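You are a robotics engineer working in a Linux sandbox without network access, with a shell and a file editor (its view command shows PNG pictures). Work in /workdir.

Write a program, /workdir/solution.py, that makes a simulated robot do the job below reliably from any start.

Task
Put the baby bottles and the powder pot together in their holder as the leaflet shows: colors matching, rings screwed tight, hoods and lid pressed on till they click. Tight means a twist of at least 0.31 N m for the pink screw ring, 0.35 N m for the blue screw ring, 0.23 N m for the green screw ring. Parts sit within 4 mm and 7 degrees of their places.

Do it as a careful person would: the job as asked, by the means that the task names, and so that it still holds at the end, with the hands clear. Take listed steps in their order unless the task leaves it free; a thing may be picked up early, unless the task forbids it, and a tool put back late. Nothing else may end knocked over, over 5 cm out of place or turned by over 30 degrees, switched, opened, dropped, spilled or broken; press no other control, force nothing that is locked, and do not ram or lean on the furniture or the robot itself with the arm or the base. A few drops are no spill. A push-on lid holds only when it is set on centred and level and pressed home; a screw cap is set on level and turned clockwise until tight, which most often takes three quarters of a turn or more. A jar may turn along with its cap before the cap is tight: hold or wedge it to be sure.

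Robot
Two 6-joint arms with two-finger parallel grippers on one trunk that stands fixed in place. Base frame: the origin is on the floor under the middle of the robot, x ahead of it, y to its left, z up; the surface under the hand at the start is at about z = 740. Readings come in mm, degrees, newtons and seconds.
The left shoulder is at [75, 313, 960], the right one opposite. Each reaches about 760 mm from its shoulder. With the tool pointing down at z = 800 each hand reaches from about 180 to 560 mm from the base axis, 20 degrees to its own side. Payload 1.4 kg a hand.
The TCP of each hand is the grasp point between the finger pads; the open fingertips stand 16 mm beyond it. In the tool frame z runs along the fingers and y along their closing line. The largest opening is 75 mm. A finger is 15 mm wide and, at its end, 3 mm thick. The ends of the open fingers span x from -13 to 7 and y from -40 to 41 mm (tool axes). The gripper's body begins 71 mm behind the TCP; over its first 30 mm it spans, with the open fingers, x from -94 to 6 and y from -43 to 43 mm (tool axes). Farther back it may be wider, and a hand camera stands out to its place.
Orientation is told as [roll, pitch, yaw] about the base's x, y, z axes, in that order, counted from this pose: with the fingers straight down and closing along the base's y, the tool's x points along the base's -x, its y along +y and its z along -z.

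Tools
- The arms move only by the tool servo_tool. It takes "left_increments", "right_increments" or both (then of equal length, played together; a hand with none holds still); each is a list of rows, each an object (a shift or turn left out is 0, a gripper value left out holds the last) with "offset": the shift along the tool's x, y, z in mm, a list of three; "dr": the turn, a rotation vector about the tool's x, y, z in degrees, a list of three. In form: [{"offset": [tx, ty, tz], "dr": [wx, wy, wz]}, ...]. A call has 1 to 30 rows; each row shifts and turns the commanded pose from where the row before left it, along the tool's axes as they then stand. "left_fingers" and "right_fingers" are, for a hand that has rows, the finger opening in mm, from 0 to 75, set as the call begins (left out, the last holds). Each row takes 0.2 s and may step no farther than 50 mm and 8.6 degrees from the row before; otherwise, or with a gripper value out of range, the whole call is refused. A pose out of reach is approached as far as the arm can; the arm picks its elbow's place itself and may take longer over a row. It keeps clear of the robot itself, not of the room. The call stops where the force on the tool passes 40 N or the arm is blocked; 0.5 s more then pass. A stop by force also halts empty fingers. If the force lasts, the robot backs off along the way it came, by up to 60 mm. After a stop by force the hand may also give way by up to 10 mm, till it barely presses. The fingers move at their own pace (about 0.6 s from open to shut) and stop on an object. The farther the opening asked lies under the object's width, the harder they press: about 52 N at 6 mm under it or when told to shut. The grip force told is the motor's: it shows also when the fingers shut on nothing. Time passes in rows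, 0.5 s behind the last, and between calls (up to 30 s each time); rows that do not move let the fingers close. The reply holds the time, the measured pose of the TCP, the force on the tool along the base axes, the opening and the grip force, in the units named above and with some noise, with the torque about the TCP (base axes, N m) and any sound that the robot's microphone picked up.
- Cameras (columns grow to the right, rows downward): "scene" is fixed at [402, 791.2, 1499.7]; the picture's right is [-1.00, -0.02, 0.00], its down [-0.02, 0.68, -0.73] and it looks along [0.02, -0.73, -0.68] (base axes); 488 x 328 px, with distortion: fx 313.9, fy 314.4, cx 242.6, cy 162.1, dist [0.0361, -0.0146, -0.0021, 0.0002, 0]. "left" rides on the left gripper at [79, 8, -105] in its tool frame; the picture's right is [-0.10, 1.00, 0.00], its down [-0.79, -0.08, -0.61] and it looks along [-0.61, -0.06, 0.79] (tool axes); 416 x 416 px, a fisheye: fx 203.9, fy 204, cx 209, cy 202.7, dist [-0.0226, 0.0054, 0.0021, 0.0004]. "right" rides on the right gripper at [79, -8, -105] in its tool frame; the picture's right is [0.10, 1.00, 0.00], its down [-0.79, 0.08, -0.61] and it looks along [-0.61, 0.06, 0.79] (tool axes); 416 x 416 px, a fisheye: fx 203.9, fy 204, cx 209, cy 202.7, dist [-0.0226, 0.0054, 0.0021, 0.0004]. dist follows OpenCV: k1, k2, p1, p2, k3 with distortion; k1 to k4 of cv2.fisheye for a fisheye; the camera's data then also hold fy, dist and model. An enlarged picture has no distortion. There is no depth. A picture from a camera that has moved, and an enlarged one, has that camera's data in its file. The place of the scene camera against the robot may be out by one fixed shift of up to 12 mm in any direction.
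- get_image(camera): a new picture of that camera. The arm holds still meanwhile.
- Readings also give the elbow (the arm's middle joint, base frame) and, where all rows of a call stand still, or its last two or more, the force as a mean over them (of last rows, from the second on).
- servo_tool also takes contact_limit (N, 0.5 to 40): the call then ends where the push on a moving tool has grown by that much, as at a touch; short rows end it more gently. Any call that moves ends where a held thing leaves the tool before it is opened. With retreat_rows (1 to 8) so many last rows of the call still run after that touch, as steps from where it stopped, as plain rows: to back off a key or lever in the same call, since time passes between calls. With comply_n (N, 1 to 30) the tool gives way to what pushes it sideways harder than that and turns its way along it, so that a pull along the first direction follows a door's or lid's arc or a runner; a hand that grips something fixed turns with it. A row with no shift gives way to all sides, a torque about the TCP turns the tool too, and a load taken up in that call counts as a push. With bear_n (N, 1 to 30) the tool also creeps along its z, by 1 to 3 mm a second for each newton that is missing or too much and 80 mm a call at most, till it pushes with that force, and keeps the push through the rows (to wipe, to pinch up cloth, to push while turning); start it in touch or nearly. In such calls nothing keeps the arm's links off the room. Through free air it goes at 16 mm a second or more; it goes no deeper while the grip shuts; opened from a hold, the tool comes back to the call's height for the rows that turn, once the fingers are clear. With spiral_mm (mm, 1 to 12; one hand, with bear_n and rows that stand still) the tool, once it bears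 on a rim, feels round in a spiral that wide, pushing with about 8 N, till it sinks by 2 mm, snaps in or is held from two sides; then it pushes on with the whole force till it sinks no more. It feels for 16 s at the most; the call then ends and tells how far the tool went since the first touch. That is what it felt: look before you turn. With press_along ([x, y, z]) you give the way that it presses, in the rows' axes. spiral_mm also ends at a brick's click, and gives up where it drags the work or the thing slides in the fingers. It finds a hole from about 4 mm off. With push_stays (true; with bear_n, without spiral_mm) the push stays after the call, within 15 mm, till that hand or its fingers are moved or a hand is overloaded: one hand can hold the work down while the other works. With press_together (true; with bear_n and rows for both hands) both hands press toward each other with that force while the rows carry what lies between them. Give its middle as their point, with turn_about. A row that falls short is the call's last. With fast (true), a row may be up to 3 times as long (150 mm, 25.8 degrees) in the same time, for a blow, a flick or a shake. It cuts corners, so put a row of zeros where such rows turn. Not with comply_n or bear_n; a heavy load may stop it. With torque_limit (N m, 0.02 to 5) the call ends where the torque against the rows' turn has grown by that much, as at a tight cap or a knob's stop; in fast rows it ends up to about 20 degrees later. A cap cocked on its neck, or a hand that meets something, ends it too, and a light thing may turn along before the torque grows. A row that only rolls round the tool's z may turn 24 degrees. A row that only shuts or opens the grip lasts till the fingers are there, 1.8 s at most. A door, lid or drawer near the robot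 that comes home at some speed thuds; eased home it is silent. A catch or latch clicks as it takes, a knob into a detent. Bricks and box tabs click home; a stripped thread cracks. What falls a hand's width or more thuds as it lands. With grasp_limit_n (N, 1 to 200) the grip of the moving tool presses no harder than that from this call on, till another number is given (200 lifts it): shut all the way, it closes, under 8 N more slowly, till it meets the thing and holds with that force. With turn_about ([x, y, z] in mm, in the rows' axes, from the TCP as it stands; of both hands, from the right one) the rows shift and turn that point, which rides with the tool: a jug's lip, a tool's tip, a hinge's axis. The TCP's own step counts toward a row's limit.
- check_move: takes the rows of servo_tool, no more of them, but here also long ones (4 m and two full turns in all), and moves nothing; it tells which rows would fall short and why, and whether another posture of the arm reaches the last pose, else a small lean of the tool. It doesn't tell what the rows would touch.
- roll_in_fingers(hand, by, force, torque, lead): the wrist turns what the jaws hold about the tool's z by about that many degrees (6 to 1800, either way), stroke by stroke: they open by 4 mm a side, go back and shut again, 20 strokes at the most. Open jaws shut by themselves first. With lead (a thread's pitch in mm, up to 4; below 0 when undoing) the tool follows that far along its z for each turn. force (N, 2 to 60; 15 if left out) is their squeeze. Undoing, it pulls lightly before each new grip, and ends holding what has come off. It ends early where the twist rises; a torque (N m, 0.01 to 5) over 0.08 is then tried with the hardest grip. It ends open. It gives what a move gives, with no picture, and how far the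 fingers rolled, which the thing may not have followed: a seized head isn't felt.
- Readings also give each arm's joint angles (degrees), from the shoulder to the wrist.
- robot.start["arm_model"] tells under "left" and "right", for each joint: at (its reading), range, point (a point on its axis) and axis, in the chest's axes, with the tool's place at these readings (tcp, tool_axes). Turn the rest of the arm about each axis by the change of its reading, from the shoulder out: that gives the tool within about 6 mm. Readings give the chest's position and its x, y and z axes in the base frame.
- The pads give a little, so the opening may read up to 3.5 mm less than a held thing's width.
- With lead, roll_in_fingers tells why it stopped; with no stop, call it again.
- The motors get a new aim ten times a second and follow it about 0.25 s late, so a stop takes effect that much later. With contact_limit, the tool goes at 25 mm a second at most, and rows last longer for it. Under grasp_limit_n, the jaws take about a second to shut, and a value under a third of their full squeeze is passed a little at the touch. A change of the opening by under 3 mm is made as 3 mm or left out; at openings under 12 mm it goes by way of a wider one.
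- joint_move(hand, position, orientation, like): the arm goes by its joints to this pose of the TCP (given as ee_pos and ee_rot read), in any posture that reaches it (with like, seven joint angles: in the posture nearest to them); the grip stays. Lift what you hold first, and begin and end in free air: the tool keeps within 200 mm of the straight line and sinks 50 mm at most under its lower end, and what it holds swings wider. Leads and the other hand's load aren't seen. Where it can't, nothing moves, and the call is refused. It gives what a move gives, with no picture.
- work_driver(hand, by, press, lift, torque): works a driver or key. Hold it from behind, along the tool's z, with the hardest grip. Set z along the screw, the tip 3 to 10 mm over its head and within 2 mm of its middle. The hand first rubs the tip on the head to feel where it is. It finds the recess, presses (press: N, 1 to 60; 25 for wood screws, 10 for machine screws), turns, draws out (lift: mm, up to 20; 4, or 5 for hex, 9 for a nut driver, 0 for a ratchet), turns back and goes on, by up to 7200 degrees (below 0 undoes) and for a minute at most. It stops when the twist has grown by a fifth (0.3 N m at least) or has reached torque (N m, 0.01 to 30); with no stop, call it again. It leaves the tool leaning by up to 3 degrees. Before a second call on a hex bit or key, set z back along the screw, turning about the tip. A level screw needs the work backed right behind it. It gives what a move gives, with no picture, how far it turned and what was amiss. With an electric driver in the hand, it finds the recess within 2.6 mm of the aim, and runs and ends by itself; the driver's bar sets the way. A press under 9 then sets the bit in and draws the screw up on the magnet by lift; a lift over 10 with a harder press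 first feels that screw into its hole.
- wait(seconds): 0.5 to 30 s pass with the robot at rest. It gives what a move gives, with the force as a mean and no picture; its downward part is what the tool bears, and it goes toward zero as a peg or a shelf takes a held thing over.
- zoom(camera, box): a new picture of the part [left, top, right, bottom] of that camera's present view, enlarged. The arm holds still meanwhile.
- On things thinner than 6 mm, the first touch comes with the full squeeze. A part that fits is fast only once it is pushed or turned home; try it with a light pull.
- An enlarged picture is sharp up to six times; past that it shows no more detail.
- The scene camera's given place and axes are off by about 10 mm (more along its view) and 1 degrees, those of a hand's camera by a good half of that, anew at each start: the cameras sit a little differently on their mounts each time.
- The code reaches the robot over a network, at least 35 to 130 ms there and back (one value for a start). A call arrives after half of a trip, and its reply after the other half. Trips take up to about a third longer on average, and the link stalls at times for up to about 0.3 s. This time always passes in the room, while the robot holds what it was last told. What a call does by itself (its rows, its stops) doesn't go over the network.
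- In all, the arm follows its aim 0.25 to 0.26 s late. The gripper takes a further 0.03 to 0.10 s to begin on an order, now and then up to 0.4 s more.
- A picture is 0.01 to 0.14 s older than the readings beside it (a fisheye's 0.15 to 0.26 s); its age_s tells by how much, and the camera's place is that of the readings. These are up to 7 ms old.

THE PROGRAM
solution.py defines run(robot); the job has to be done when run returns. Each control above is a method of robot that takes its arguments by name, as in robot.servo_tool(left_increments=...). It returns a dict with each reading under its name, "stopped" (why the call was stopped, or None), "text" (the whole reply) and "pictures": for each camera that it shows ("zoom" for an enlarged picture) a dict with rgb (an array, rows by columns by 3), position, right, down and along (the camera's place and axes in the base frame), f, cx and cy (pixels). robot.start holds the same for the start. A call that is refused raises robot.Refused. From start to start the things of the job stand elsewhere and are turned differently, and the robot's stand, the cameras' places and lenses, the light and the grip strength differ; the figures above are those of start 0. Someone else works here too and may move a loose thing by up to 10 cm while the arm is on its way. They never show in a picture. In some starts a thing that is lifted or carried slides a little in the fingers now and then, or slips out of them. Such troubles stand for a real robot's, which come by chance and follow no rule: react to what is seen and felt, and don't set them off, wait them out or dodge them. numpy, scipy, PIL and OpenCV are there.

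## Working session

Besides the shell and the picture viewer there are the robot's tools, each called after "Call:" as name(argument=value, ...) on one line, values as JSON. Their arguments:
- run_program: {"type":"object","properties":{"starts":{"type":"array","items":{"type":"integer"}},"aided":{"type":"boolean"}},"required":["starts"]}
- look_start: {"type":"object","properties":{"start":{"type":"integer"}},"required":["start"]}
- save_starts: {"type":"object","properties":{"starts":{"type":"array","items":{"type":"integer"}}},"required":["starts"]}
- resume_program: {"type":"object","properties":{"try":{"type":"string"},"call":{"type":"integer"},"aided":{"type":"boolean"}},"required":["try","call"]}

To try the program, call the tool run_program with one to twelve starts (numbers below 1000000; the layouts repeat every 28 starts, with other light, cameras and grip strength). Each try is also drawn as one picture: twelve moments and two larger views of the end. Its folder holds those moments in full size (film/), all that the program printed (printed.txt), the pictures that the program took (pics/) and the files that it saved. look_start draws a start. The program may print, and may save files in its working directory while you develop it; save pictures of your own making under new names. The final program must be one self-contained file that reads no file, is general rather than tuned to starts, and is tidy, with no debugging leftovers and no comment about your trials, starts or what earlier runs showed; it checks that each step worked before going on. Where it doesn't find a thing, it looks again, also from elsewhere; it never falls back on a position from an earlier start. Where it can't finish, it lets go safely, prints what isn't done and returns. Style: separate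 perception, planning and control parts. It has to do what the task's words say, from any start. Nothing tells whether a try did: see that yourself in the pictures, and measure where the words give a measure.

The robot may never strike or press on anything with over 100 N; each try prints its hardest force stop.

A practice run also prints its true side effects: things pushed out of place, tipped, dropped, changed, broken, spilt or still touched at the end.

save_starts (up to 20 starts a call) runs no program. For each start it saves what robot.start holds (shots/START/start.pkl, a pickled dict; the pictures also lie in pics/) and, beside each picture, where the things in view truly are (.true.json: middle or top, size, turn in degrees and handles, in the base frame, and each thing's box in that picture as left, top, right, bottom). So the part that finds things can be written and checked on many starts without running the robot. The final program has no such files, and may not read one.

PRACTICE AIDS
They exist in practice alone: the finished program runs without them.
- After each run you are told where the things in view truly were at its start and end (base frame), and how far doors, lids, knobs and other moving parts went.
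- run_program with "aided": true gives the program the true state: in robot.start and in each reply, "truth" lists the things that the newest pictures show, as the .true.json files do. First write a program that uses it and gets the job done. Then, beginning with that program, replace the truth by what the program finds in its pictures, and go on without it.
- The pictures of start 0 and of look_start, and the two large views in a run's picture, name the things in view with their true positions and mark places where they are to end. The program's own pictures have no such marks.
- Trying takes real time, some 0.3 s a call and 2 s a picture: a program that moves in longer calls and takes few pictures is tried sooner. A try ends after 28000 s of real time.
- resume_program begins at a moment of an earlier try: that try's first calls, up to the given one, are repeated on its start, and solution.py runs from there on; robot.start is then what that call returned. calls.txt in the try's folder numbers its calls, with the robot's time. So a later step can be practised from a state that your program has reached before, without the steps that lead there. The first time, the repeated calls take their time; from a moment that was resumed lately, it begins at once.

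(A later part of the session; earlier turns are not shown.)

```bash
cd /workdir && cat src/d_calibration.py src/e_search.py
```

```text
# =============================================================================
# Perception: where the hands and their cameras truly are
# =============================================================================

def camera_pose(data):
    u, _, v = np.linalg.svd(np.c_[data["right"], data["down"], data["along"]])
    return pose(data["position"], u @ v)


def wood_tint(pictures):
    """The table's colour in log-chroma, which stands in for a grey card."""
    rgb = np.vstack([cv2.GaussianBlur(p.astype(np.float32), (0, 0), 1).reshape(-1, 3) for p in pictures])
    chroma = log_chroma(rgb)
    warm = (np.abs(chroma[:, 0] - 0.27) < 0.19) & (np.abs(chroma[:, 1] + 0.42) < 0.28) & (rgb.mean(1) > 70)
    return np.median(chroma[warm], 0) if warm.sum() > 500 else WOOD_TINT


def fit_mount(nominal, shots):
    """The camera's pose on the tool, from pictures of the empty fingers given as (data, opening)."""
    points, tangents = (np.vstack(v) for v in zip(*(along(edge, 1.5) for edge in FINGER_EDGES)))
    tangents = np.vstack([tangents, tangents * [-1, 1, -1]])
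    views = [(Lens(data), cv2.GaussianBlur(data["rgb"].max(-1).astype(np.float32), (0, 0), 0.6),
              finger_points(points, opening)) for data, opening in shots]

    def mount(x):
        return pose(nominal[:3, 3] + x[:3], turn(x[3:]) @ nominal[:3, :3])

    def seen(x, lens, edge):
        pixels = lens.project(apply(inverse(mount(x)), edge))
        ahead = lens.project(apply(inverse(mount(x)), edge + 0.1 * tangents))
        return pixels, unit(ahead - pixels)[:, ::-1] * [1, -1]

    def contrast(x):
        lens, light, edge = views[0]
        pixels, normals = seen(x, lens, edge)
        inside, outside = (sample(light, (pixels + k * normals)[:, None]) + 10 for k in (-3, 3))
        return np.mean(np.log(outside / inside))

    shifts = box(np.arange(-14, 15, 2.0), np.arange(-14, 15, 2.0), np.arange(-15, 16, 5.0))
    x = max((np.r_[nominal[:3, :3] @ shift, 0, 0, 0] for shift in shifts), key=contrast)
    for reach in (8, 6, 4, 3, 3):
        found = []
        for lens, light, edge in views:
            pixels, normals = seen(x, lens, edge)
            offsets = np.arange(-reach - 1, reach + 1.01, 0.25)
            line = sample(light, pixels[:, None] + offsets[:, None] * normals[:, None])
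            rise = line[:, 8:] - line[:, :-8]
            best, rows = rise.argmax(1), np.arange(len(edge))
            weight = ramp(rise[rows, best], 12, 35) * (line[rows, np.maximum(best - 2, 0)] < 85) * lens.covers(pixels)
            found.append((pixels + offsets[best + 4][:, None] * normals, normals, weight / 0.7))

        def misfit(v):
            misses = [np.sum((seen(v, lens, edge)[0] - at) * normals, 1) * weight
                      for (lens, _, edge), (at, normals, weight) in zip(views, found)]
            return np.concatenate(misses + [v / [5, 5, 5, 0.4, 0.4, 0.4]])

        x = least_squares(misfit, x, loss="soft_l1").x
    return mount(x)


class ArmModel:
    """Turns joint readings into the tool's true pose and back.

    The errors are, in turn: joint offsets, joint sag per N m, the base's shift and lean, the tool's shift and lean.
    """
    USUAL = np.array([0, 0, 0, 0, 0, 0, 0, 0.03, 0, 0.3, 0, 0, 0, 0, 0, 0, 0, 0, 0, 0, 0, 0, 0, 0], float)
    SPREAD = np.array([0.7, 0.8, 1.2, 2.2, 2.2, 2.2, 0.01, 0.04, 0.15, 0.4, 0.5, 0.01,
                       10, 8, 5, 0.2, 0.4, 0.01, 1, 1, 2, 0.3, 0.3, 0.3])
    PLAY = np.array([0.16, 0.045, 0.025, 0.05, 0.06, 0.06])

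    def __init__(self, hand, mount):
        self.hand, self.mount = hand, mount
        self.errors = self.USUAL.copy()

    def joint_error(self, q, slack):
        return self.errors[:6] + self.errors[6:12] * gravity_load(self.hand, q) - self.PLAY * slack

    def ends(self):
        base = turned(pose(), turn(self.errors[15:18]), arm_base(self.hand))
        return shifted(base, self.errors[12:15]), pose(self.errors[18:21], turn(self.errors[21:24]))

    def tool(self, q, slack=0.0):
        base, tip = self.ends()
        return base @ forward(self.hand, q + self.joint_error(q, slack)) @ tip

    def joints(self, tool, slack=0.0):
        base, tip = self.ends()
        q = inverse_kinematics(self.hand, inverse(base) @ tool @ inverse(tip))
        return q - self.joint_error(q - self.errors[:6], slack)


# =============================================================================
# Perception: finding the parts
# =============================================================================

BOTTLE_COLOURS = ("pink", "blue", "green")
KIT = ([("well", colour) for colour in WELL_ORDER]
       + [(kind, colour) for kind in ("bottle", "ring", "hood") for colour in BOTTLE_COLOURS]
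       + [("pot", "cream"), ("lid", "yellow")] + 3 * [("vent", "teal"), ("teat", "amber")])

# The ways in which a part may rest: the tilt of its axis and the height of its origin over the table.
USUAL_RESTS = {"well": [(0, PLATE)], "vent": [(81, 3.6), (0, 10)]}


@dataclass(eq=False)
class Part:
    kind: str
    colour: str
    pose: np.ndarray
    score: float = 0.0

    @property
    def shape(self):
        return SHAPES[self.kind]

    @property
    def centre(self):
        return apply(self.pose, self.shape.centre)

    @property
    def axis(self):
        return self.pose[:3, 2]

    @property
    def name(self):
        return f"{self.colour} {self.kind}"


@dataclass
class Sighting:
    picture: Picture
    kind: str
    colour: str
    seen: np.ndarray
    score: float

    @property
    def part(self):
        return Part(self.kind, self.colour, self.picture.camera @ self.seen, self.score)


def silhouette(picture, shape, place, others=(), count=26):
    """Pixels in and around a shape, which of them should bear its colour, and which lie on it at all."""
    middle = apply(place, shape.height / 2 * Z)
    corners = picture.pixels(apply(place, box([-shape.radius, shape.radius], [-shape.radius, shape.radius],
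                                              [0, shape.height])))
    low, high = corners.min(0) - 2, corners.max(0) + 2
    pixels = np.stack(np.meshgrid(*np.linspace(low, high, count).T), -1).reshape(-1, 2)
    rays = picture.rays(pixels)
    t, segment = shape.hit(apply(inverse(place), picture.eye), rays @ place[:3, :3])
    on = np.isfinite(t)
    points = picture.eye + rays * np.where(on, t - 0.5, length(middle - picture.eye))[:, None]
    shown = picture.lens.covers(pixels) & ~picture.hidden(points, others)
    return pixels[shown], (on & shape.painted[segment])[shown], on[shown]


def overlap(picture, shape, colour, place, others=()):
    """How well the colour fills the shape's painted faces, and only those, from 0 to 1."""
    pixels, painted, on = silhouette(picture, shape, place, others, 40 if shape.height > 90 else 26)
    if painted.sum() < 6:
        return 0.0
    match = sample(picture.colour(colour), pixels[:, None])[:, 0]
    stray = match[~painted] * np.where(on[~painted], 0.3, 1.0)
    return float(match[painted].sum() / (painted.sum() + stray.sum()))


def blobs(picture, colour):
    """Middle and area in mm2 of each patch of a colour that may be a thing on the table."""
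    mask = (picture.colour(colour) > 0.5).astype(np.uint8)
    _, _, stats, middles = cv2.connectedComponentsWithStats(mask)
    for middle, count in zip(middles[1:], stats[1:, cv2.CC_STAT_AREA]):
        spot = picture.on_level(middle, TABLE + 30)
        if count >= 12 and 100 < spot[0] < 1000 and abs(spot[1]) < 950:
            yield middle, count * picture.pixel_size(spot) ** 2


def resting_guesses(picture, shape, middle, rests):
    """Poses in which the shape would put its colour at the given pixel."""
    for tilt, height in rests:
        for azimuth in range(0, 360, 15) if 0 < tilt < 180 else [0]:
            rest = pose((TABLE + height) * Z, about(2, azimuth) @ about(1, tilt))
            mark = apply(rest, shape.mark)
            spot = picture.on_level(middle, mark[2])
            bulge = 0.0 if shape.painted.all() or 0 < tilt < 180 else 0.75 * shape.radius
            yield shifted(rest, spot - mark + bulge * unit(flat(spot - picture.eye)))


def judge(picture, kind, colour, guess, search, others=(), loose=6.0):
    """Fits a part near a guess and scores the fit."""
    shape = SHAPES[kind]
    lying = abs(guess[2, 2]) < 0.9
    fit = fit_shape(picture, shape, colour, guess, search, (30, 30, loose), 8.0 * lying, others)
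    score = np.sqrt(fit.quality * overlap(picture, shape, colour, fit.pose, others)) * ramp(fit.share, 0.3, 0.7)
    return Sighting(picture, kind, colour, inverse(picture.camera) @ fit.pose, float(score))


def detect(picture, wanted, rests=USUAL_RESTS):
    """All that looks like one of the wanted (kind, colour) pairs."""
    found = []
    for colour in sorted({colour for _, colour in wanted}):
        for middle, area in blobs(picture, colour):
            for kind in sorted({kind for kind, own in wanted if own == colour}):
                shape = SHAPES[kind]
                if not 0.2 * shape.patch < area < 2.6 * shape.patch:
                    continue
                guesses = resting_guesses(picture, shape, middle, rests.get(kind, [(0, 0)]))
                rough, guess = max(((overlap(picture, shape, colour, g), g) for g in guesses), key=lambda v: v[0])
                if rough > 0.12:
                    found.append(judge(picture, kind, colour, guess, 14.0))
    return [sighting for sighting in found if sighting.score > 0.3]


def calibrate(models, tracks):
    """Adjusts the arm models so that all sightings of each part agree; tracks holds a list for each part."""
    sightings = [(index, sighting) for index, track in enumerate(tracks) for sighting in track]
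    owner = np.array([index for index, _ in sightings])
    hands = np.array([s.picture.model.hand for _, s in sightings])
    q, slack = (np.array([getattr(s.picture, key) for _, s in sightings]) for key in ("q", "slack"))
    seen = np.array([apply(s.seen, SHAPES[s.kind].centre) for _, s in sightings])
    distance = length(seen)[:, None]
    doubt = np.array([[2.0 if s.kind in ("teat", "vent", "well") else 1.0] for _, s in sightings])
    spots = np.array([np.median([s.part.centre for s in track], 0) for track in tracks])
    kinds = [track[0].kind for track in tracks]
    levels = np.array([TABLE + SHAPES[kind].centre[2] + PLATE * (kind == "well") for kind in kinds])
    loose = np.array([100.0 if kind == "vent" else 0.5 for kind in kinds])
    size = len(ArmModel.USUAL)

    def misfit(x):
        cameras, terms = np.zeros((len(seen), 4, 4)), []
        for k, model in enumerate(models):
            own = hands == model.hand
            terms.append(x[k * size:(k + 1) * size])
            model.errors = model.USUAL + model.SPREAD * terms[-1]
            cameras[own] = model.tool(q[own], slack[own]) @ model.mount
        centres = spots + x[len(models) * size:].reshape(-1, 3)
        expected = rotated(np.swapaxes(cameras[:, :3, :3], 1, 2), centres[owner] - cameras[:, :3, 3])
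        across = (unit(expected) - unit(seen)) * distance / (0.5 + 0.0015 * distance) / np.sqrt(doubt)
        deep = (length(expected)[:, None] / distance - 1) / (0.025 * doubt ** 2)
        return np.concatenate([across.ravel(), deep.ravel(), (centres[:, 2] - levels) / loose] + terms)

    x = np.concatenate([(m.errors - m.USUAL) / m.SPREAD for m in models] + [np.zeros(spots.size)])
    for loss, scale in (("soft_l1", 3.0), ("cauchy", 2.5)):
        x = least_squares(misfit, x, loss=loss, f_scale=scale, max_nfev=25, ftol=1e-4).x
    misses = misfit(x)[:seen.size]
    return float(np.median(np.abs(misses)))


def gather(sightings, wanted, radius, taken=()):
    """The best supported place for each wanted part, as lists of sightings; no two share a place."""
    centres = np.array([s.part.centre for s in sightings]).reshape(-1, 3)
    groups = []
    for seed, centre in zip(sightings, centres):
        best = {}
        for other, near in zip(sightings, length((centres - centre)[:, :2]) < radius):
            rival = best.get(id(other.picture))
            if near and (other.kind, other.colour) == (seed.kind, seed.colour) and (not rival or other.score > rival.score):
                best[id(other.picture)] = other
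        groups.append(list(best.values()))
    groups.sort(key=lambda group: -sum(s.score ** 3 for s in group))
    tracks, missing, taken = [], list(wanted), list(taken)
    for group in groups:
        centre = np.median([s.part.centre for s in group], 0)
        if (group[0].kind, group[0].colour) in missing and all(length(flat(centre - t)) > 28 for t in taken):
            missing.remove((group[0].kind, group[0].colour))
            tracks.append(group)
            taken.append(centre)
    return tracks


def merged(track):
    """One part out of its sightings."""
    parts = [sighting.part for sighting in track]
    weights = np.array([s.score ** 4 / length(s.seen[:3, 3]) ** 2 for s in track])
    axes = np.array([part.axis for part in parts])
    leader = max(axes, key=lambda axis: weights[angle_between(axes, axis) < 20].sum())
    weights = weights * (angle_between(axes, leader) < 20)
    axis = unit(weights @ axes) if leader[2] < 0.9 else Z
    centre = weights @ np.array([part.centre for part in parts]) / weights.sum()
    place = pose(centre - parts[0].shape.centre[2] * axis, align(Z, axis))
    return Part(parts[0].kind, parts[0].colour, place, max(part.score for part in parts))


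def neighbours(parts, part, reach=170.0):
    return [(other.shape, other.pose) for other in parts
            if other is not part and length(flat(other.centre - part.centre)) < reach]


def take_stock(pictures, sightings):
    """Calibrates the arms on the survey pictures and tells where the parts are."""
    models = list({id(picture.model): picture.model for picture in pictures}.values())
    single = [item for item in KIT if KIT.count(item) == 1]
    for wanted, radius, least in ((single, 60.0, 0.55), (KIT, 20.0, 0.5)):
        tracks = gather([s for s in sightings if s.score > least], wanted, radius)
        calibrate(models, [track for track in tracks if len(track) > 1])
        for picture in pictures:
            picture.locate()
    parts = [merged(track) for track in gather(sightings, KIT, 16.0)]
    tracks = []
    for part in parts:
        near = [p for p in pictures if length(part.centre - p.eye) < 620 and p.lens.covers(p.pixels(part.centre))]
        again = [judge(p, part.kind, part.colour, part.pose, 5.0, neighbours(parts, part), 1.5) for p in near]
        tracks.append([sighting for sighting in again if sighting.score > 0.42])
    tracks = [track for track in tracks if len(track) > 1]
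    misfit = calibrate(models, tracks)
    for picture in pictures:
        picture.locate()
    return [merged(track) for track in tracks], misfit, tracks
```

```bash
cd /workdir && cat src/h_control.py exp/common.py exp/e6.py
```

```text
# =============================================================================
# Control
# =============================================================================

def read_pose(reply, hand):
    rotation = Rotation.from_euler("xyz", reply[hand + "_ee_rot"], degrees=True).as_matrix()
    return pose(reply[hand + "_ee_pos"], rotation @ DOWN)


def read_joints(reply, hand):
    """The joint angles, sharpened by the finer reading of the TCP."""
    q = np.delete(np.array(reply[hand + "_joint angles"], float), 2)
    told, reckoned = read_pose(reply, hand), forward(hand, q)
    miss = np.r_[told[:3, 3] - reckoned[:3, 3], turn_vector(told[:3, :3] @ reckoned[:3, :3].T)]
    weight = 1 / np.array([0.1, 0.1, 0.1, 0.07, 0.07, 0.07])
    slope = weight[:, None] * jacobian(hand, q)
    return q + np.linalg.solve(slope.T @ slope + np.eye(6) / 0.06 ** 2, slope.T @ (weight * miss))


def rows_between(poses):
    steps = inverse(poses[:-1]) @ poses[1:]
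    return [{"offset": step[:3, 3].tolist(), "dr": turn_vector(step[:3, :3]).tolist()} for step in steps]


class Arm:
    """One arm with its readings. Friction makes each joint trail its command, which is made up for here."""

    def __init__(self, body, hand):
        self.body, self.hand = body, hand
        reply = body.reply
        self.command = read_pose(reply, hand)
        self.model = ArmModel(hand, inverse(self.command) @ camera_pose(reply["pictures"][hand]))
        self.tint = wood_tint([reply["pictures"][hand]["rgb"]])
        self.q = read_joints(reply, hand)
        self.slack = np.zeros(6)
        self.trail = np.array([0.25, 0.7, 0.4, 0.55, 0.45, 0.5])
        self.droop = np.zeros(6)

    @property
    def tool(self):
        return self.model.tool(self.q, self.slack)

    @property
    def opening(self):
        return self.body.reply[self.hand + "_gripper_width"]

    @property
    def aim(self):
        """The joint angles that the motors are now told to hold."""
        q = inverse_kinematics(self.hand, self.command)
        return np.where(np.isnan(q), self.q, q)

    def commands(self, path):
        """Commanded poses that lead the joints through the path, and the way that each joint last moves."""
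        ways, way, turning = [], np.zeros(6), self.q.copy()
        for q in path:
            moved = (np.abs(q - turning) > 0.12) | ((q - turning) * way > 0)
            way = np.where(moved, np.sign(q - turning), way)
            turning = np.where(moved, q, turning)
            ways.append(way)
        aims = np.clip(path + self.droop + self.trail * np.array(ways), JOINT_MIN, JOINT_MAX)
        return forward(self.hand, aims), way

    def note(self, reply, way=None):
        q = read_joints(reply, self.hand)
        self.slack = np.clip(self.slack + (q - self.q) / 0.3, -1, 1)
        if way is not None:
            self.slack = np.where(way != 0, way, self.slack)
        self.q = q

    def learn(self, way):
        surprise = np.clip(self.aim - self.q - self.droop - self.trail * way, -0.8, 0.8) * (way != 0)
        self.droop += 0.15 * surprise
        self.trail = np.clip(self.trail + 0.15 * surprise * way, 0.1, 1.3)


class Body:
    """The robot's controls, with the state of both arms kept up to date."""

    def __init__(self, robot):
        self.robot, self.reply = robot, robot.start
        self.arms = {hand: Arm(self, hand) for hand in SIDE}

    def call(self, control, ways=None, **arguments):
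        reply = getattr(self.robot, control)(**arguments)
        if "left_ee_pos" in reply:
            self.reply = reply
            for hand, arm in self.arms.items():
                arm.note(reply, (ways or {}).get(hand))
        return reply

    def play(self, commands, ways=None, **options):
        """Plays lists of commanded poses, one list for each moving hand; tells why it stopped, if it did."""
        count = max(len(poses) for poses in commands.values())
        for first in range(0, count, 30):
            for hand, poses in commands.items():
                arm = self.arms[hand]
                part = poses[np.minimum(np.arange(first, min(first + 30, count)), len(poses) - 1)]
                options[hand + "_increments"] = rows_between(np.concatenate([arm.command[None], part]))
                arm.command = part[-1]
            stopped = self.call("servo_tool", ways, **options)["stopped"]
            if stopped:
                for hand in commands:
                    self.arms[hand].command = read_pose(self.reply, hand)
                return stopped
        return None

    def move(self, routes, speed=36.0, **options):
        """Moves each hand through its list of joint angles, easing in and out."""
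        commands, ways = {}, {}
        for hand, route in routes.items():
            arm = self.arms[hand]
            commands[hand], ways[hand] = arm.commands(paced(hand, np.vstack([arm.q, route]), speed))
        stopped = self.play(commands, ways, **options)
        if not stopped:
            for hand in routes:
                self.arms[hand].learn(ways[hand])
        return stopped


def paced(hand, route, speed):
    """Joint angles along a route, one set for each row of at most speed mm."""
    knots = np.linspace(0, len(route) - 1, 24 * (len(route) - 1) + 1)
    fine = np.stack([np.interp(knots, np.arange(len(route)), column) for column in route.T], 1)
    poses = forward(hand, fine)
    steps = inverse(poses[:-1]) @ poses[1:]
    cost = np.maximum(length(steps[:, :3, 3]), 6.0 * length(turn_vector(steps[:, :3, :3])))
    done = np.r_[0, np.cumsum(cost + 1e-6)]
    count = int(np.ceil(done[-1] / speed))
    count += min(count - 1, 2)
    pace = np.minimum(np.minimum(np.arange(1, count + 1), np.arange(count, 0, -1)), 3.0)
    marks = np.cumsum(pace) / pace.sum() * done[-1]
    return np.stack([np.interp(marks, done, column) for column in fine.T], 1)

import pickle,json
np.set_printoptions(precision=2,suppress=True,linewidth=200)
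def things(s):
    seen={}
    for c in ('scene','left','right'):
        for t in json.load(open(f'/workdir/shots/{s%28}/pics/000_{c}.true.json'))['things']:
            seen[(t['name'],tuple(t['centre']))]=t
    return list(seen.values())
class Exp:
    def __init__(s,robot,start):
        st=pickle.load(open(f'/workdir/shots/{start}/start.pkl','rb')); s.lens=st['pictures']
        first=robot.start; fresh=first['time']<0.01
        if not fresh: robot.start=st
        s.b=b=Body(robot); s.L=[]; s.robot=robot
        if not fresh:
            r=b.call('get_image',camera='scene')
            if 'left_ee_pos' not in r: b.call('wait',seconds=0.5)
            for h,a in b.arms.items(): a.command=read_pose(b.reply,h)
        cal,parts=pickle.load(open(f'/workdir/dev/stock{start}.pkl','rb'))
        s.parts=[Part(*p) for p in parts]; s.T=things(start)
        d=[]
        for p in s.parts:
            for t in s.T:
                if p.kind in('ring','hood') and p.colour in t['name'] and p.kind in t['name']: d.append(p.centre-t['centre'])
        s.gauge=flat(np.median(d,0)); print('gauge',s.gauge)
        for h,a in b.arms.items():
            a.model.errors,a.model.mount=cal[h]; a.model.errors[12:15]-=s.gauge
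        for p in s.parts: p.pose=shifted(p.pose,-s.gauge)
    def at(s,name,near=None):
        l=[t for t in s.T if name in t['name']]
        if near is not None: l.sort(key=lambda t:length(np.array(t['centre'][:2])-near))
        return np.array(l[0]['centre'],float)
    def show(s,h,tag):
        a=s.b.arms[h]; r=s.b.reply; T=a.tool
        print('%-10s t=%.1f'%(tag,r['time']),T[:3,3].round(1),'z',T[:3,2].round(3),'F',r.get(h+'_mean force',r[h+'_ft_force']),'M',r[h+'_ft_torque'],'w',a.opening,r[h+'_grasp_force'],(r.get('stopped') or '')[:60],{k:v for k,v in r.items() if not k.startswith(('left_','right_','chest','right joints','left joints')) and k not in('stopped','text','time','truth','pictures')})
    def line(s,h,T,speed=30,**o):
        a=s.b.arms[h]; q=a.model.joints(blend(a.tool,T,np.linspace(0,1,6)[1:]))
        assert joint_room(q).min()>-1,(q,T)
        return s.b.move({h:q},speed,**o)
    def go(s,h,T,speed=36,**o):
        a=s.b.arms[h]; q=a.model.joints(T); assert joint_room(q)>-1,(q,T)
        return s.b.move({h:[q]},speed,**o)
    def hold(s,h,n=2,**o):
        return s.b.play({h:s.b.arms[h].command[None].repeat(n,0)},**o)
    def fingers(s,h,w,n=3,**o):
        s.hold(h,n,**{h+'_fingers':w},**o)
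    def nudge(s,h,point,local=np.zeros(3),tol=0.7):
        a=s.b.arms[h]
        for k in range(5):
            now=apply(a.tool,local); e=(point-now)[:2]
            if length(e)<tol: break
            J=jacobian(h,a.q,apply(forward(h,a.q),local))[:2,3:5]
            dq=np.zeros(6); dq[3:5]=np.linalg.solve(J,e)
            way=np.sign(dq)*(np.abs(dq)>0.12)
            aim=np.where(way!=0,a.q+dq+a.droop+a.trail*way,a.aim); q0=a.q
            s.b.play({h:forward(h,aim)[None]},{h:way})
            print('    nudge',e,dq[3:5],(a.q-q0))
    def pic(s,h,tag,box=None):
        a=s.b.arms[h]
        r=s.b.call('zoom',camera=h,box=box) if box else s.b.call('get_image',camera=h)
        d=r['pictures']['zoom' if box else h]
        s.L.append(dict(h=h,tag=tag,pic=d,q=a.q,slack=a.slack,w=a.opening,truth=r.get('truth'),errors=a.model.errors,mount=a.model.mount,tint=a.tint)); pickle.dump(s.L,open('log.pkl','wb'))
        return r
    def truth(s,*names):
        r=s.b.call('get_image',camera='scene'); s.tell(r,*names)
    def tell(s,r,*names):
        T=r.get('truth') or []
        if isinstance(T,dict): T=T.get('things',T)
        for t in T:
            if any(n in t['name'] for n in names): print('     *',t['name'],t['centre'],'yaw',t['yaw'],'tilt',t['tilt'])
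    def down(s,h,p,yaw=None,lean=0):
        if yaw is None: yaw=heading(p-arm_base(h))
        return pose(p,tool_rotation(yaw,lean))
    def resync(s,h):
        a=s.b.arms[h]; r=s.b.reply; T=read_pose(r,h); q0=a.q
        r=s.b.call('joint_move',hand=h,position=r[h+'_ee_pos'],orientation=r[h+'_ee_rot'],like=r[h+'_joint angles']); a.command=T
        print('   resync',a.q-q0,r['time'])
    def pick(s,h,p,w=75,yaw=None,lean=0,grip=30,up=60,top=960):
        T=s.down(h,p,yaw,lean); a=s.b.arms[h]
        s.go(h,shifted(T,(top-p[2])*Z),**{h+'_fingers':w})
        s.line(h,shifted(T,up*Z)); s.line(h,T,15); s.nudge(h,p); s.show(h,'at')
        s.fingers(h,0,6,grasp_limit_n=grip); s.show(h,'shut')
        s.line(h,shifted(T,(top-p[2])*Z)); s.show(h,'lifted')
    def part(s,kind,colour=None,near=None):
        l=[p for p in s.parts if p.kind==kind and colour in(None,p.colour)]
        if near is not None: l.sort(key=lambda p:length(p.centre[:2]-near))
        return l[0]
    def look(s,h,p,tag,tilt=0,spread=(8,8,1),others=()):
        a=s.b.arms[h]; cam=a.tool@a.model.mount
        lens=Lens(s.lens[h]); mid=apply(p.pose,p.shape.height/2*Z); c=lens.project(apply(inverse(cam),mid))
        half=int(np.clip(204*(max(p.shape.radius,p.shape.height/2)+25)/length(mid-cam[:3,3]),45,130))
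        c=np.clip(c,half,416-half).astype(int)
        r=s.pic(h,tag,[int(c[0]-half),int(c[1]-half),int(c[0]+half),int(c[1]+half)])
        f=fit_shape(Picture(r['pictures']['zoom'],a),p.shape,p.colour,p.pose,8,spread,tilt,others)
        s.L[-1].update(kind=p.kind,colour=p.colour,guess=p.pose,fit=f.pose)
        print('   look',tag,'q %.2f'%f.quality,(apply(f.pose,p.shape.centre)).round(1),f.pose[:3,2],'moved',(apply(f.pose,p.shape.centre)-p.centre).round(1))
        return f.pose
    def yaws(e):
        T=e.b.call('get_image',camera='scene')['truth']; d={t['name']:t for t in T}
        r,b,H=d.get('blue screw ring'),d.get('blue baby bottle'),d['bottle holder']
        if r and b: print('      ring',r['centre'],r['yaw'],r['tilt'],'bottle',b['yaw'],b['tilt'],'rel',(b['yaw']-r['yaw'])%360,'holder',H['centre'],H['yaw'])
    def regrip(e,h,W,rel,grip=40):
        a=e.b.arms[h]; e.resync(h); e.fingers(h,66); yaw0=heading(W-arm_base(h))
        Ts=np.array([e.down(h,W,y) for y in np.linspace(yaw0+wrap(heading(-a.tool[:3,0])-yaw0),yaw0+rel,12)])
        e.b.move({h:a.model.joints(Ts)},48); e.fingers(h,0,5,grasp_limit_n=grip); e.show(h,'grip')

import pickle
np.set_printoptions(precision=2,suppress=True,linewidth=200)
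# azimuth, reach of the TCP, height, lean of the wrist, roll
SURVEY=[(0,260,1000,8,0),(20,250,1000,8,70),(35,300,1015,14,0),(22,470,1025,24,-70),(15,470,1025,24,80),(0,460,1025,20,0),(-15,470,1025,24,-80),(-22,470,1025,24,70),(-35,300,1015,14,0),(-20,250,1000,8,-70)]
def spose(h,az,r,z,lean,roll):
    R=tool_rotation(az,lean)@about(2,roll); p=flat(arm_base(h))+r*direction(az)+z*Z
    return inverse_kinematics(h,pose(p,R))
def run(robot):
    b=Body(robot); L=[]
    def keep(h,tag,pic):
        a=b.arms[h]; L.append(dict(h=h,tag=tag,pic=pic,q=a.q,slack=a.slack,w=a.opening,aim=a.aim))
    for h in SIDE: keep(h,'start',robot.start['pictures'][h])
    for i,v in enumerate(SURVEY):
        Q={h:spose(h,*v) for h in SIDE}
        st=b.move({h:[Q[h]] for h in SIDE})
        if st: print(st)
        if i==0:
            for w in (75,24):
                b.play({h:b.arms[h].command[None].repeat(3,0) for h in SIDE},left_fingers=w,right_fingers=w)
                for h in SIDE: keep(h,'finger',b.call('zoom',camera=h,box=[95,115,325,345])['pictures']['zoom'])
            b.play({h:b.arms[h].command[None].repeat(2,0) for h in SIDE},left_fingers=4,right_fingers=4)
        for h in SIDE: keep(h,'survey',b.call('get_image',camera=h)['pictures'][h]); L[-1]['goal']=Q[h]
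    pickle.dump(L,open('log.pkl','wb'))
```

```bash
cd /workdir && cat dev/lib.py dev/t7.py dev/top.py dev/v.py exp/p2.py exp/p3.py exp/p4.py
```

```text
import glob,pickle,sys,json,time
for f in sorted(glob.glob('/workdir/src/[a-y]_*.py')): exec(compile(open(f).read(),f,'exec'))
np.set_printoptions(precision=2,suppress=True,linewidth=200)
from mont import mont
from PIL import Image
def campose(d): 
    M=np.c_[d['right'],d['down'],d['along']]; u,_,v=np.linalg.svd(M); return pose(d['position'],u@v)
def tint_of(rgb):
    f=cv2.GaussianBlur(rgb.astype(np.float32),(0,0),1); c=log_chroma(f)
    m=(c[...,0]>0.08)&(c[...,0]<0.45)&(c[...,1]<-0.15)&(c[...,1]>-.7)&(f.mean(2)>70)
    return np.median(c[m],axis=0)
def truth_parts(T):
    out=[]
    for t in T:
        n=t['name']; p=np.array(t['centre']); col=n.split()[0]; p0=np.array([p[0],p[1],t['foot_top_z'][0]])
        if 'holder' in n:
            for i,c in enumerate(WELL_ORDER): out.append(('well',c,pose(p0+direction(t['yaw'])*(i-1.5)*WELL_PITCH+PLATE*Z)))
        elif 'baby' in n: out.append(('bottle',col,pose(p0)))
        elif 'ring' in n: out.append(('ring',col,pose(p0)))
        elif 'hood' in n: out.append(('hood',col,pose(p0)))
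        elif 'teat' in n: out.append(('teat','amber',pose(p0)))
        elif 'pot' in n: out.append(('pot','cream',pose(p0)))
    return out
def draw(pic,items,k=2,img=None):
    im=cv2.resize(np.clip(pic.rgb,0,255).astype(np.uint8),None,fx=k,fy=k,interpolation=cv2.INTER_CUBIC) if img is None else img
    for sh,pl,txt in items:
        e=outline(pic,SHAPES[sh] if isinstance(sh,str) else sh,pl)
        for p,c in zip(e.pixels,e.coloured):
            x,y=(p+.5)*k-.5; cv2.circle(im,(int(round(x*8)),int(round(y*8))),6,(255,0,0) if c else (0,255,255),-1,cv2.LINE_AA,3)
        if len(e.pixels): cv2.putText(im,txt,tuple((e.pixels.min(0)*k).astype(int)),0,0.4,(255,255,0))
    return im
def things(s):
    seen={}
    for c in ('scene','left','right'):
        for t in json.load(open(f'/workdir/shots/{s%28}/pics/000_{c}.true.json'))['things']:
            seen[(t['name'],tuple(t['centre']))]=t
    return list(seen.values())
def readq(r,h): return np.delete(np.array(r[h+'_joint angles'],float),2)
def readT(r,h): return pose(r[h+'_ee_pos'],Rotation.from_euler('xyz',r[h+'_ee_rot'],degrees=True).as_matrix()@DOWN)
class FakeArm: pass
def load_survey(s,run='011'):
    L=pickle.load(open(f'/workdir/runs/{run}_start{s}/log.pkl','rb')); pics=[]; arms={}
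    for h in SIDE:
        l=[x for x in L if x['h']==h]; st=l[0]
        nominal=inverse(forward(h,st['q']))@camera_pose(st['pic'])
        a=FakeArm(); a.model=ArmModel(h,fit_mount(nominal,[(x['pic'],x['w']) for x in l if x['tag']=='finger'])); a.nominal=nominal
        a.tint=wood_tint([x['pic']['rgb'] for x in l if x['tag']=='survey']); arms[h]=a
        for x in l:
            if x['tag']=='survey' or x['tag']=='start':
                a.q,a.slack,a.opening=x['q'],x['slack'],x['w']; pics.append(Picture(x['pic'],a))
    return arms,pics
def truth_list(s):
    out=[(k,c,apply(p,SHAPES[k].centre)) for k,c,p in truth_parts(things(s))]
    for t in things(s):
        if 'vent' in t['name']: out.append(('vent','teal',np.array(t['centre'],float)))
    return out
from lib import *
for s in map(int,sys.argv[1:]):
    t0=time.time(); arms,pics=load_survey(s)
    S=[x for p in pics for x in detect(p,KIT)]; t1=time.time()
    parts,mis,tracks=take_stock(pics,S); print('start',s,'time %.0f %.0f'%(t1-t0,time.time()-t1),'misfit %.2f'%mis,len(parts))
    for h,a in arms.items(): print('  ',h,a.model.errors[:6],a.model.errors[7:11],a.model.errors[12:17],a.model.errors[18:])
    T=truth_list(s); out=[]
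    for p,t in zip(parts,tracks):
        c=p.centre if p.kind!='vent' else apply(p.pose,[0,0,50])
        d=min([c-x for k,cc,x in T if (k,cc)==(p.kind,p.colour)],key=length,default=None)
        out.append('%s n%d %.2f/%.2f %s'%(p.name,len(t),np.median([x.score for x in t]),p.score,c.round() if d is None else d.round().astype(int)))
    print('   '+'; '.join(sorted(out)))
    pickle.dump(({h:(a.model.errors,a.model.mount) for h,a in arms.items()},[(p.kind,p.colour,p.pose) for p in parts]),open(f'stock{s}.pkl','wb'))
from lib import *
ims=[]
for s in range(int(sys.argv[1]),int(sys.argv[2])):
    d=pickle.load(open(f'/workdir/shots/{s}/start.pkl','rb'))['pictures']['scene']
    xs=np.arange(950,50,-2.4); ys=np.arange(900,-900,-2.4)
    P=np.stack(np.broadcast_arrays(xs[:,None],ys[None],745.),-1)
    v=apply(inverse(campose(d)),P.reshape(-1,3))
    K=np.array([[d['f'],0,d['cx']],[0,d['fy'],d['cy']],[0,0,1]])
    px=cv2.projectPoints(v,np.zeros(3),np.zeros(3),K,np.array(d['dist']))[0].reshape(len(xs),len(ys),2).astype(np.float32)
    im=cv2.remap(d['rgb'],px[...,0],px[...,1],cv2.INTER_CUBIC)
    for y in(300,-300): cv2.circle(im,(int((900-y)/2.4),int((950-60)/2.4)),int(460/2.4),(255,255,255),1)
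    cv2.putText(im,str(s),(5,25),0,0.9,(255,255,0),2); ims.append(im[:,90:-60])
mont(ims,3,'/workdir/view/a.png')
from lib import *
L=pickle.load(open(f'/workdir/runs/{sys.argv[1]}/log.pkl','rb')); ims=[]
for x in L:
    if len(sys.argv)>3 and not any(k in x['tag'] for k in sys.argv[3:]): continue
    im=x['pic']['rgb'].copy()
    if 'fit' in x:
        a=FakeArm(); a.model=ArmModel(x['h'],x['mount']); a.model.errors=x['errors']; a.q,a.slack,a.opening,a.tint=x['q'],x['slack'],x['w'],x['tint']
        im=draw(Picture(x['pic'],a),[(x['kind'],x['fit'],'')],1)
    cv2.putText(im,x['tag'],(5,15),0,0.5,(255,255,0)); ims.append(im)
mont(ims,int(sys.argv[2]),'/workdir/view/a.png')
def run(robot):
    e=Exp(robot,20); h='right'; a=e.b.arms[h]
    e.go('left',e.down('left',np.array([200,480,1000.])))
    B=e.at('blue baby'); H=e.at('holder'); W=H+direction(-89)*(-40); W[2]=748
    e.pick(h,np.array([B[0],B[1],740+95.]),w=70,top=930,up=50)
    T=e.down(h,W+95*Z)
    e.go(h,shifted(T,70*Z)); e.line(h,shifted(T,36*Z),15); e.nudge(h,W,np.array([0,0,95.]),1.2)
    st=e.line(h,shifted(a.tool,-42*Z),5,contact_limit=6); e.show(h,'down')
    e.fingers(h,66); e.line(h,shifted(a.tool,70*Z))
    bottle=Part('bottle','blue',pose(W)); bottle.pose=e.look(h,bottle,'bottle',2); e.truth('blue baby')
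    W=bottle.pose[:3,3]; W[2]=748
    # vent
    v=e.part('vent',near=[565,-282]); v.pose=shifted(v.pose,(743.6-v.pose[2,3])*0.5*Z)
    def grasp(): 
        R=tool_rotation(heading(v.axis)+180,45); return pose(apply(v.pose,[0,0,95])-7*R[:,2],R)
    T=grasp(); e.go(h,shifted(T,170*Z-60*T[:3,2]),right_fingers=40); e.line(h,shifted(T,40*Z-40*T[:3,2]))
    v.pose=e.look(h,v,'vent',5,(8,8,4)); T=grasp()
    e.line(h,shifted(T,-20*T[:3,2]),15); e.line(h,T,8); e.show(h,'at vent'); print(T[:3,3]); e.pic(h,'at vent',[110,60,310,260])
    e.fingers(h,0,6,grasp_limit_n=25); e.show(h,'shut')
    G=inverse(a.tool)@v.pose
    e.line(h,shifted(T,220*Z-40*X))
    v.pose=a.tool@G; v.pose=e.look(h,v,'vent held',8,(3,3,3)); G=inverse(a.tool)@v.pose; print(G); e.truth('vent')
    best=None
    for az in range(0,360,5):
        P=pose(W+25*Z,about(2,az))@inverse(G)
        r=min(joint_room(a.model.joints(shifted(P,z*Z))) for z in (0,50,100))
        if best is None or r>best[0]: best=(r,P)
    P=best[1]; print(best[0],P)
    e.go(h,shifted(P,125*Z)); e.line(h,shifted(P,100*Z)); e.nudge(h,W,G[:3,3],2)
    e.pic(h,'vent over'); e.line(h,shifted(P,14*Z),20); e.nudge(h,W,apply(G,[0,0,85]),1); e.pic(h,'vent near',[110,60,310,260])
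    e.line(h,shifted(a.tool,-20*Z),5,contact_limit=4); e.show(h,'vent down'); print(apply(a.tool@G,[0,0,87])); e.pic(h,'vent down',[110,60,310,260])
    e.fingers(h,40); e.line(h,shifted(a.tool,60*Z-20*a.tool[:3,2])); e.show(h,'up')
    v.pose=pose(W+25*Z); e.look(h,v,'vent in',2,(3,3,3)); e.truth('vent','blue baby')
    # teat
    t=e.part('teat',near=[389,-434]); t.pose=pose(flat(e.at('teat',[389,-434]))+740*Z)
    T=e.down(h,t.pose[:3,3]+21*Z); e.go(h,shifted(T,200*Z),right_fingers=50); e.line(h,shifted(T,60*Z)); t.pose=e.look(h,t,'teat')
    T=e.down(h,flat(t.pose[:3,3])+761*Z); e.line(h,T,15); e.nudge(h,T[:3,3],tol=1); e.show(h,'at teat')
    e.fingers(h,0,6,grasp_limit_n=10); e.show(h,'shut'); G=inverse(a.tool)@t.pose
    e.line(h,shifted(T,160*Z)); t.pose=a.tool@G; t.pose=e.look(h,t,'teat held',4,(2,2,2)); G=inverse(a.tool)@t.pose; print(G); e.truth('teat')
    P=e.down(h,W+(115+21)*Z); e.go(h,shifted(P,40*Z)); e.line(h,shifted(P,16*Z),10); e.nudge(h,W,G[:3,3],1); e.pic(h,'teat near',[110,60,310,260])
    e.line(h,shifted(a.tool,-22*Z),5,contact_limit=4); e.show(h,'teat down'); print(apply(a.tool@G,[0,0,0])); e.pic(h,'teat down',[110,60,310,260])
    e.fingers(h,50); e.line(h,shifted(a.tool,55*Z)); t.pose=pose(W+115*Z); e.look(h,t,'teat on',2,(3,3,3)); e.truth('vent','blue baby','teat')
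    # ring
    r=e.part('ring','blue'); r.pose=pose(flat(e.at('blue screw'))+740*Z)
    T=e.down(h,r.pose[:3,3]+20*Z); e.go(h,shifted(T,200*Z),right_fingers=72); e.line(h,shifted(T,60*Z)); r.pose=e.look(h,r,'ring')
    T=e.down(h,flat(r.pose[:3,3])+760*Z); e.line(h,T,15); e.nudge(h,T[:3,3],tol=1); e.show(h,'at ring')
    e.fingers(h,0,6,grasp_limit_n=30); e.show(h,'shut'); G=inverse(a.tool)@r.pose
    e.line(h,shifted(T,190*Z)); r.pose=a.tool@G; r.pose=e.look(h,r,'ring held',4,(2,2,2)); G=inverse(a.tool)@r.pose; print(G); e.truth('blue screw')
    P=e.down(h,W+(100+20)*Z); e.go(h,shifted(P,70*Z)); e.line(h,shifted(P,45*Z),10); e.nudge(h,W,G[:3,3],1); e.pic(h,'ring over',[110,60,310,260])
    e.line(h,shifted(P,22*Z),8); e.nudge(h,W,G[:3,3],1); e.pic(h,'ring near',[110,60,310,260])
    e.line(h,shifted(a.tool,-26*Z),5,contact_limit=5); e.show(h,'ring down'); print(apply(a.tool@G,[0,0,0])); e.pic(h,'ring down',[110,60,310,260])
    e.truth('blue screw','blue baby','teat')
    e.hold(h,8,bear_n=10); e.show(h,'bear');  e.truth('blue screw','blue baby')
def run(robot):
    e=Exp(robot,20); h='right'; a=e.b.arms[h]
    e.resync(h); e.line(h,shifted(a.tool,70*Z))
    ring=Part('ring','blue',pose([404,-163,849.3])); ring.pose=e.look(h,ring,'ring on',2,(5,5,3)); e.truth('blue screw')
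    W=ring.pose[:3,3].copy()
    r=e.part('hood','blue'); r.pose=pose(flat(e.at('blue bottle hood'))+740*Z)
    T=e.down(h,r.pose[:3,3]+37*Z,-15); e.go(h,shifted(T,180*Z),right_fingers=72); e.line(h,shifted(T,60*Z)); r.pose=e.look(h,r,'hood')
    T=e.down(h,flat(r.pose[:3,3])+779*Z,-15); e.line(h,T,15); e.show(h,'at hood')
    e.fingers(h,0,6,grasp_limit_n=50); e.show(h,'shut'); G=inverse(a.tool)@r.pose
    e.line(h,shifted(T,180*Z)); r.pose=a.tool@G; r.pose=e.look(h,r,'hood held',4,(2,2,2)); G=inverse(a.tool)@r.pose; print(G); e.truth('blue bottle hood')
    P=e.down(h,W+(13.3+G[2,3])*Z); e.go(h,shifted(P,55*Z)); e.line(h,shifted(P,20*Z),10); e.pic(h,'hood near',[110,60,310,260])
    e.line(h,shifted(P,9*Z),5); e.show(h,'hood down'); print(apply(a.tool@G,[0,0,0])); e.truth('blue screw','blue bottle hood')
    for f in (5,10,15,20,25,30):
        r=e.hold(h,8,bear_n=f); e.show(h,'bear%d'%f); e.truth('blue bottle hood')
    e.pic(h,'hood down',[110,60,310,260])
    e.resync(h); e.fingers(h,70); e.line(h,shifted(a.tool,55*Z)); e.pic(h,'hood on',[110,60,310,260]); e.truth('blue screw','blue bottle hood')

    # pot and lid
    H=np.array([401,-204,748.]); W=H+direction(-94)*120
    p=e.part('pot'); p.pose=pose(flat(e.at('powder pot'))+740*Z)
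    T=e.down(h,p.pose[:3,3]+53*Z,0,15); e.go(h,shifted(T,120*Z),right_fingers=72); e.line(h,shifted(T,60*Z)); p.pose=e.look(h,p,'pot')
    T=e.down(h,flat(p.pose[:3,3])+793*Z,0,15); e.line(h,T,15); e.show(h,'at pot')
    e.fingers(h,0,6,grasp_limit_n=30); e.show(h,'shut'); G=inverse(a.tool)@p.pose
    e.line(h,shifted(T,150*Z)); p.pose=a.tool@G; p.pose=e.look(h,p,'pot held',4,(2,2,2)); G=inverse(a.tool)@p.pose; print(G[:3,3])
    P=e.down(h,W+53*Z,-20,15); e.go(h,shifted(P,140*Z)); e.line(h,shifted(P,40*Z)); e.pic(h,'pot over',[110,60,310,260]); e.line(h,shifted(P,1*Z),6); e.hold(h,4,bear_n=5); e.show(h,'pot down')
    e.resync(h); e.fingers(h,68); e.line(h,shifted(a.tool,55*Z)); p.pose=pose(W); p.pose=e.look(h,p,'pot in'); e.truth('pot')
    W=flat(p.pose[:3,3])+748*Z
    l=e.part('lid'); l.pose=pose(flat(l.pose[:3,3])+740*Z); print(l.pose[:3,3])
    T=e.down(h,l.pose[:3,3]+19*Z,None,12); e.line(h,shifted(a.tool,90*Z)); e.go(h,shifted(T,190*Z),right_fingers=72); e.line(h,shifted(T,60*Z)); l.pose=e.look(h,l,'lid')
    T=e.down(h,flat(l.pose[:3,3])+759*Z,None,12); e.line(h,T,15); e.show(h,'at lid')
    e.fingers(h,0,6,grasp_limit_n=50); e.show(h,'shut'); G=inverse(a.tool)@l.pose
    e.line(h,shifted(T,190*Z)); l.pose=a.tool@G; l.pose=e.look(h,l,'lid held',4,(2,2,2)); G=inverse(a.tool)@l.pose; print(G[:3,3])
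    P=e.down(h,W+(52+19)*Z,-20,12); P[:2,3]-=(apply(P,G[:3,3])-W)[:2]; e.go(h,shifted(P,130*Z)); e.line(h,shifted(P,25*Z)); e.pic(h,'lid over',[110,60,310,260]); e.line(h,shifted(P,9*Z),6); e.show(h,'lid near'); print(apply(a.tool,G[:3,3]))
    for f in (5,10,15,20,25,30):
        r=e.hold(h,8,bear_n=f,press_along=(a.tool[:3,:3].T@-Z).tolist()); e.show(h,'bear%d'%f); e.truth('lid')
    e.resync(h); e.fingers(h,68); e.line(h,shifted(a.tool,55*Z)); l.pose=pose(W+52*Z); e.look(h,l,'lid on',2,(3,3,3)); e.truth('lid','pot')
def run(robot):
    e=Exp(robot,20); h='right'; a=e.b.arms[h]; e.resync(h)
    H=np.array([334,-226,757.]); W=H+direction(-83)*(-40); W[2]=770
    T=e.down(h,W,7); e.go(h,shifted(T,120*Z),right_fingers=73); e.line(h,shifted(T,50*Z)); e.pic(h,'wells'); e.line(h,T,10); e.show(h,'at'); e.fingers(h,0,6,grasp_limit_n=60); e.show(h,'shut')
    e.line(h,shifted(T,70*Z),15); e.hold(h,3); e.show(h,'lifted'); e.truth('holder'); e.pic(h,'holder')
    T2=e.down(h,W+[70,0,0],-30); e.line(h,shifted(T2,70*Z),15); e.truth('holder'); e.line(h,shifted(T2,-2*Z),8); e.hold(h,4,bear_n=4); e.show(h,'down'); e.resync(h); e.fingers(h,73); e.line(h,shifted(T2,70*Z))
    e.truth('holder')
    T=e.down(h,T2[:3,3],-120); e.go(h,shifted(T,90*Z)); e.line(h,T,10); e.show(h,'at'); e.fingers(h,0,6,grasp_limit_n=60); e.show(h,'shut')
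    e.line(h,shifted(T,70*Z),15); e.hold(h,3); e.show(h,'lifted'); e.truth('holder'); e.pic(h,'holder')
    e.line(h,shifted(T,-2*Z),8); e.hold(h,4,bear_n=4); e.show(h,'down'); e.resync(h); e.fingers(h,73); e.line(h,shifted(T,70*Z))
```

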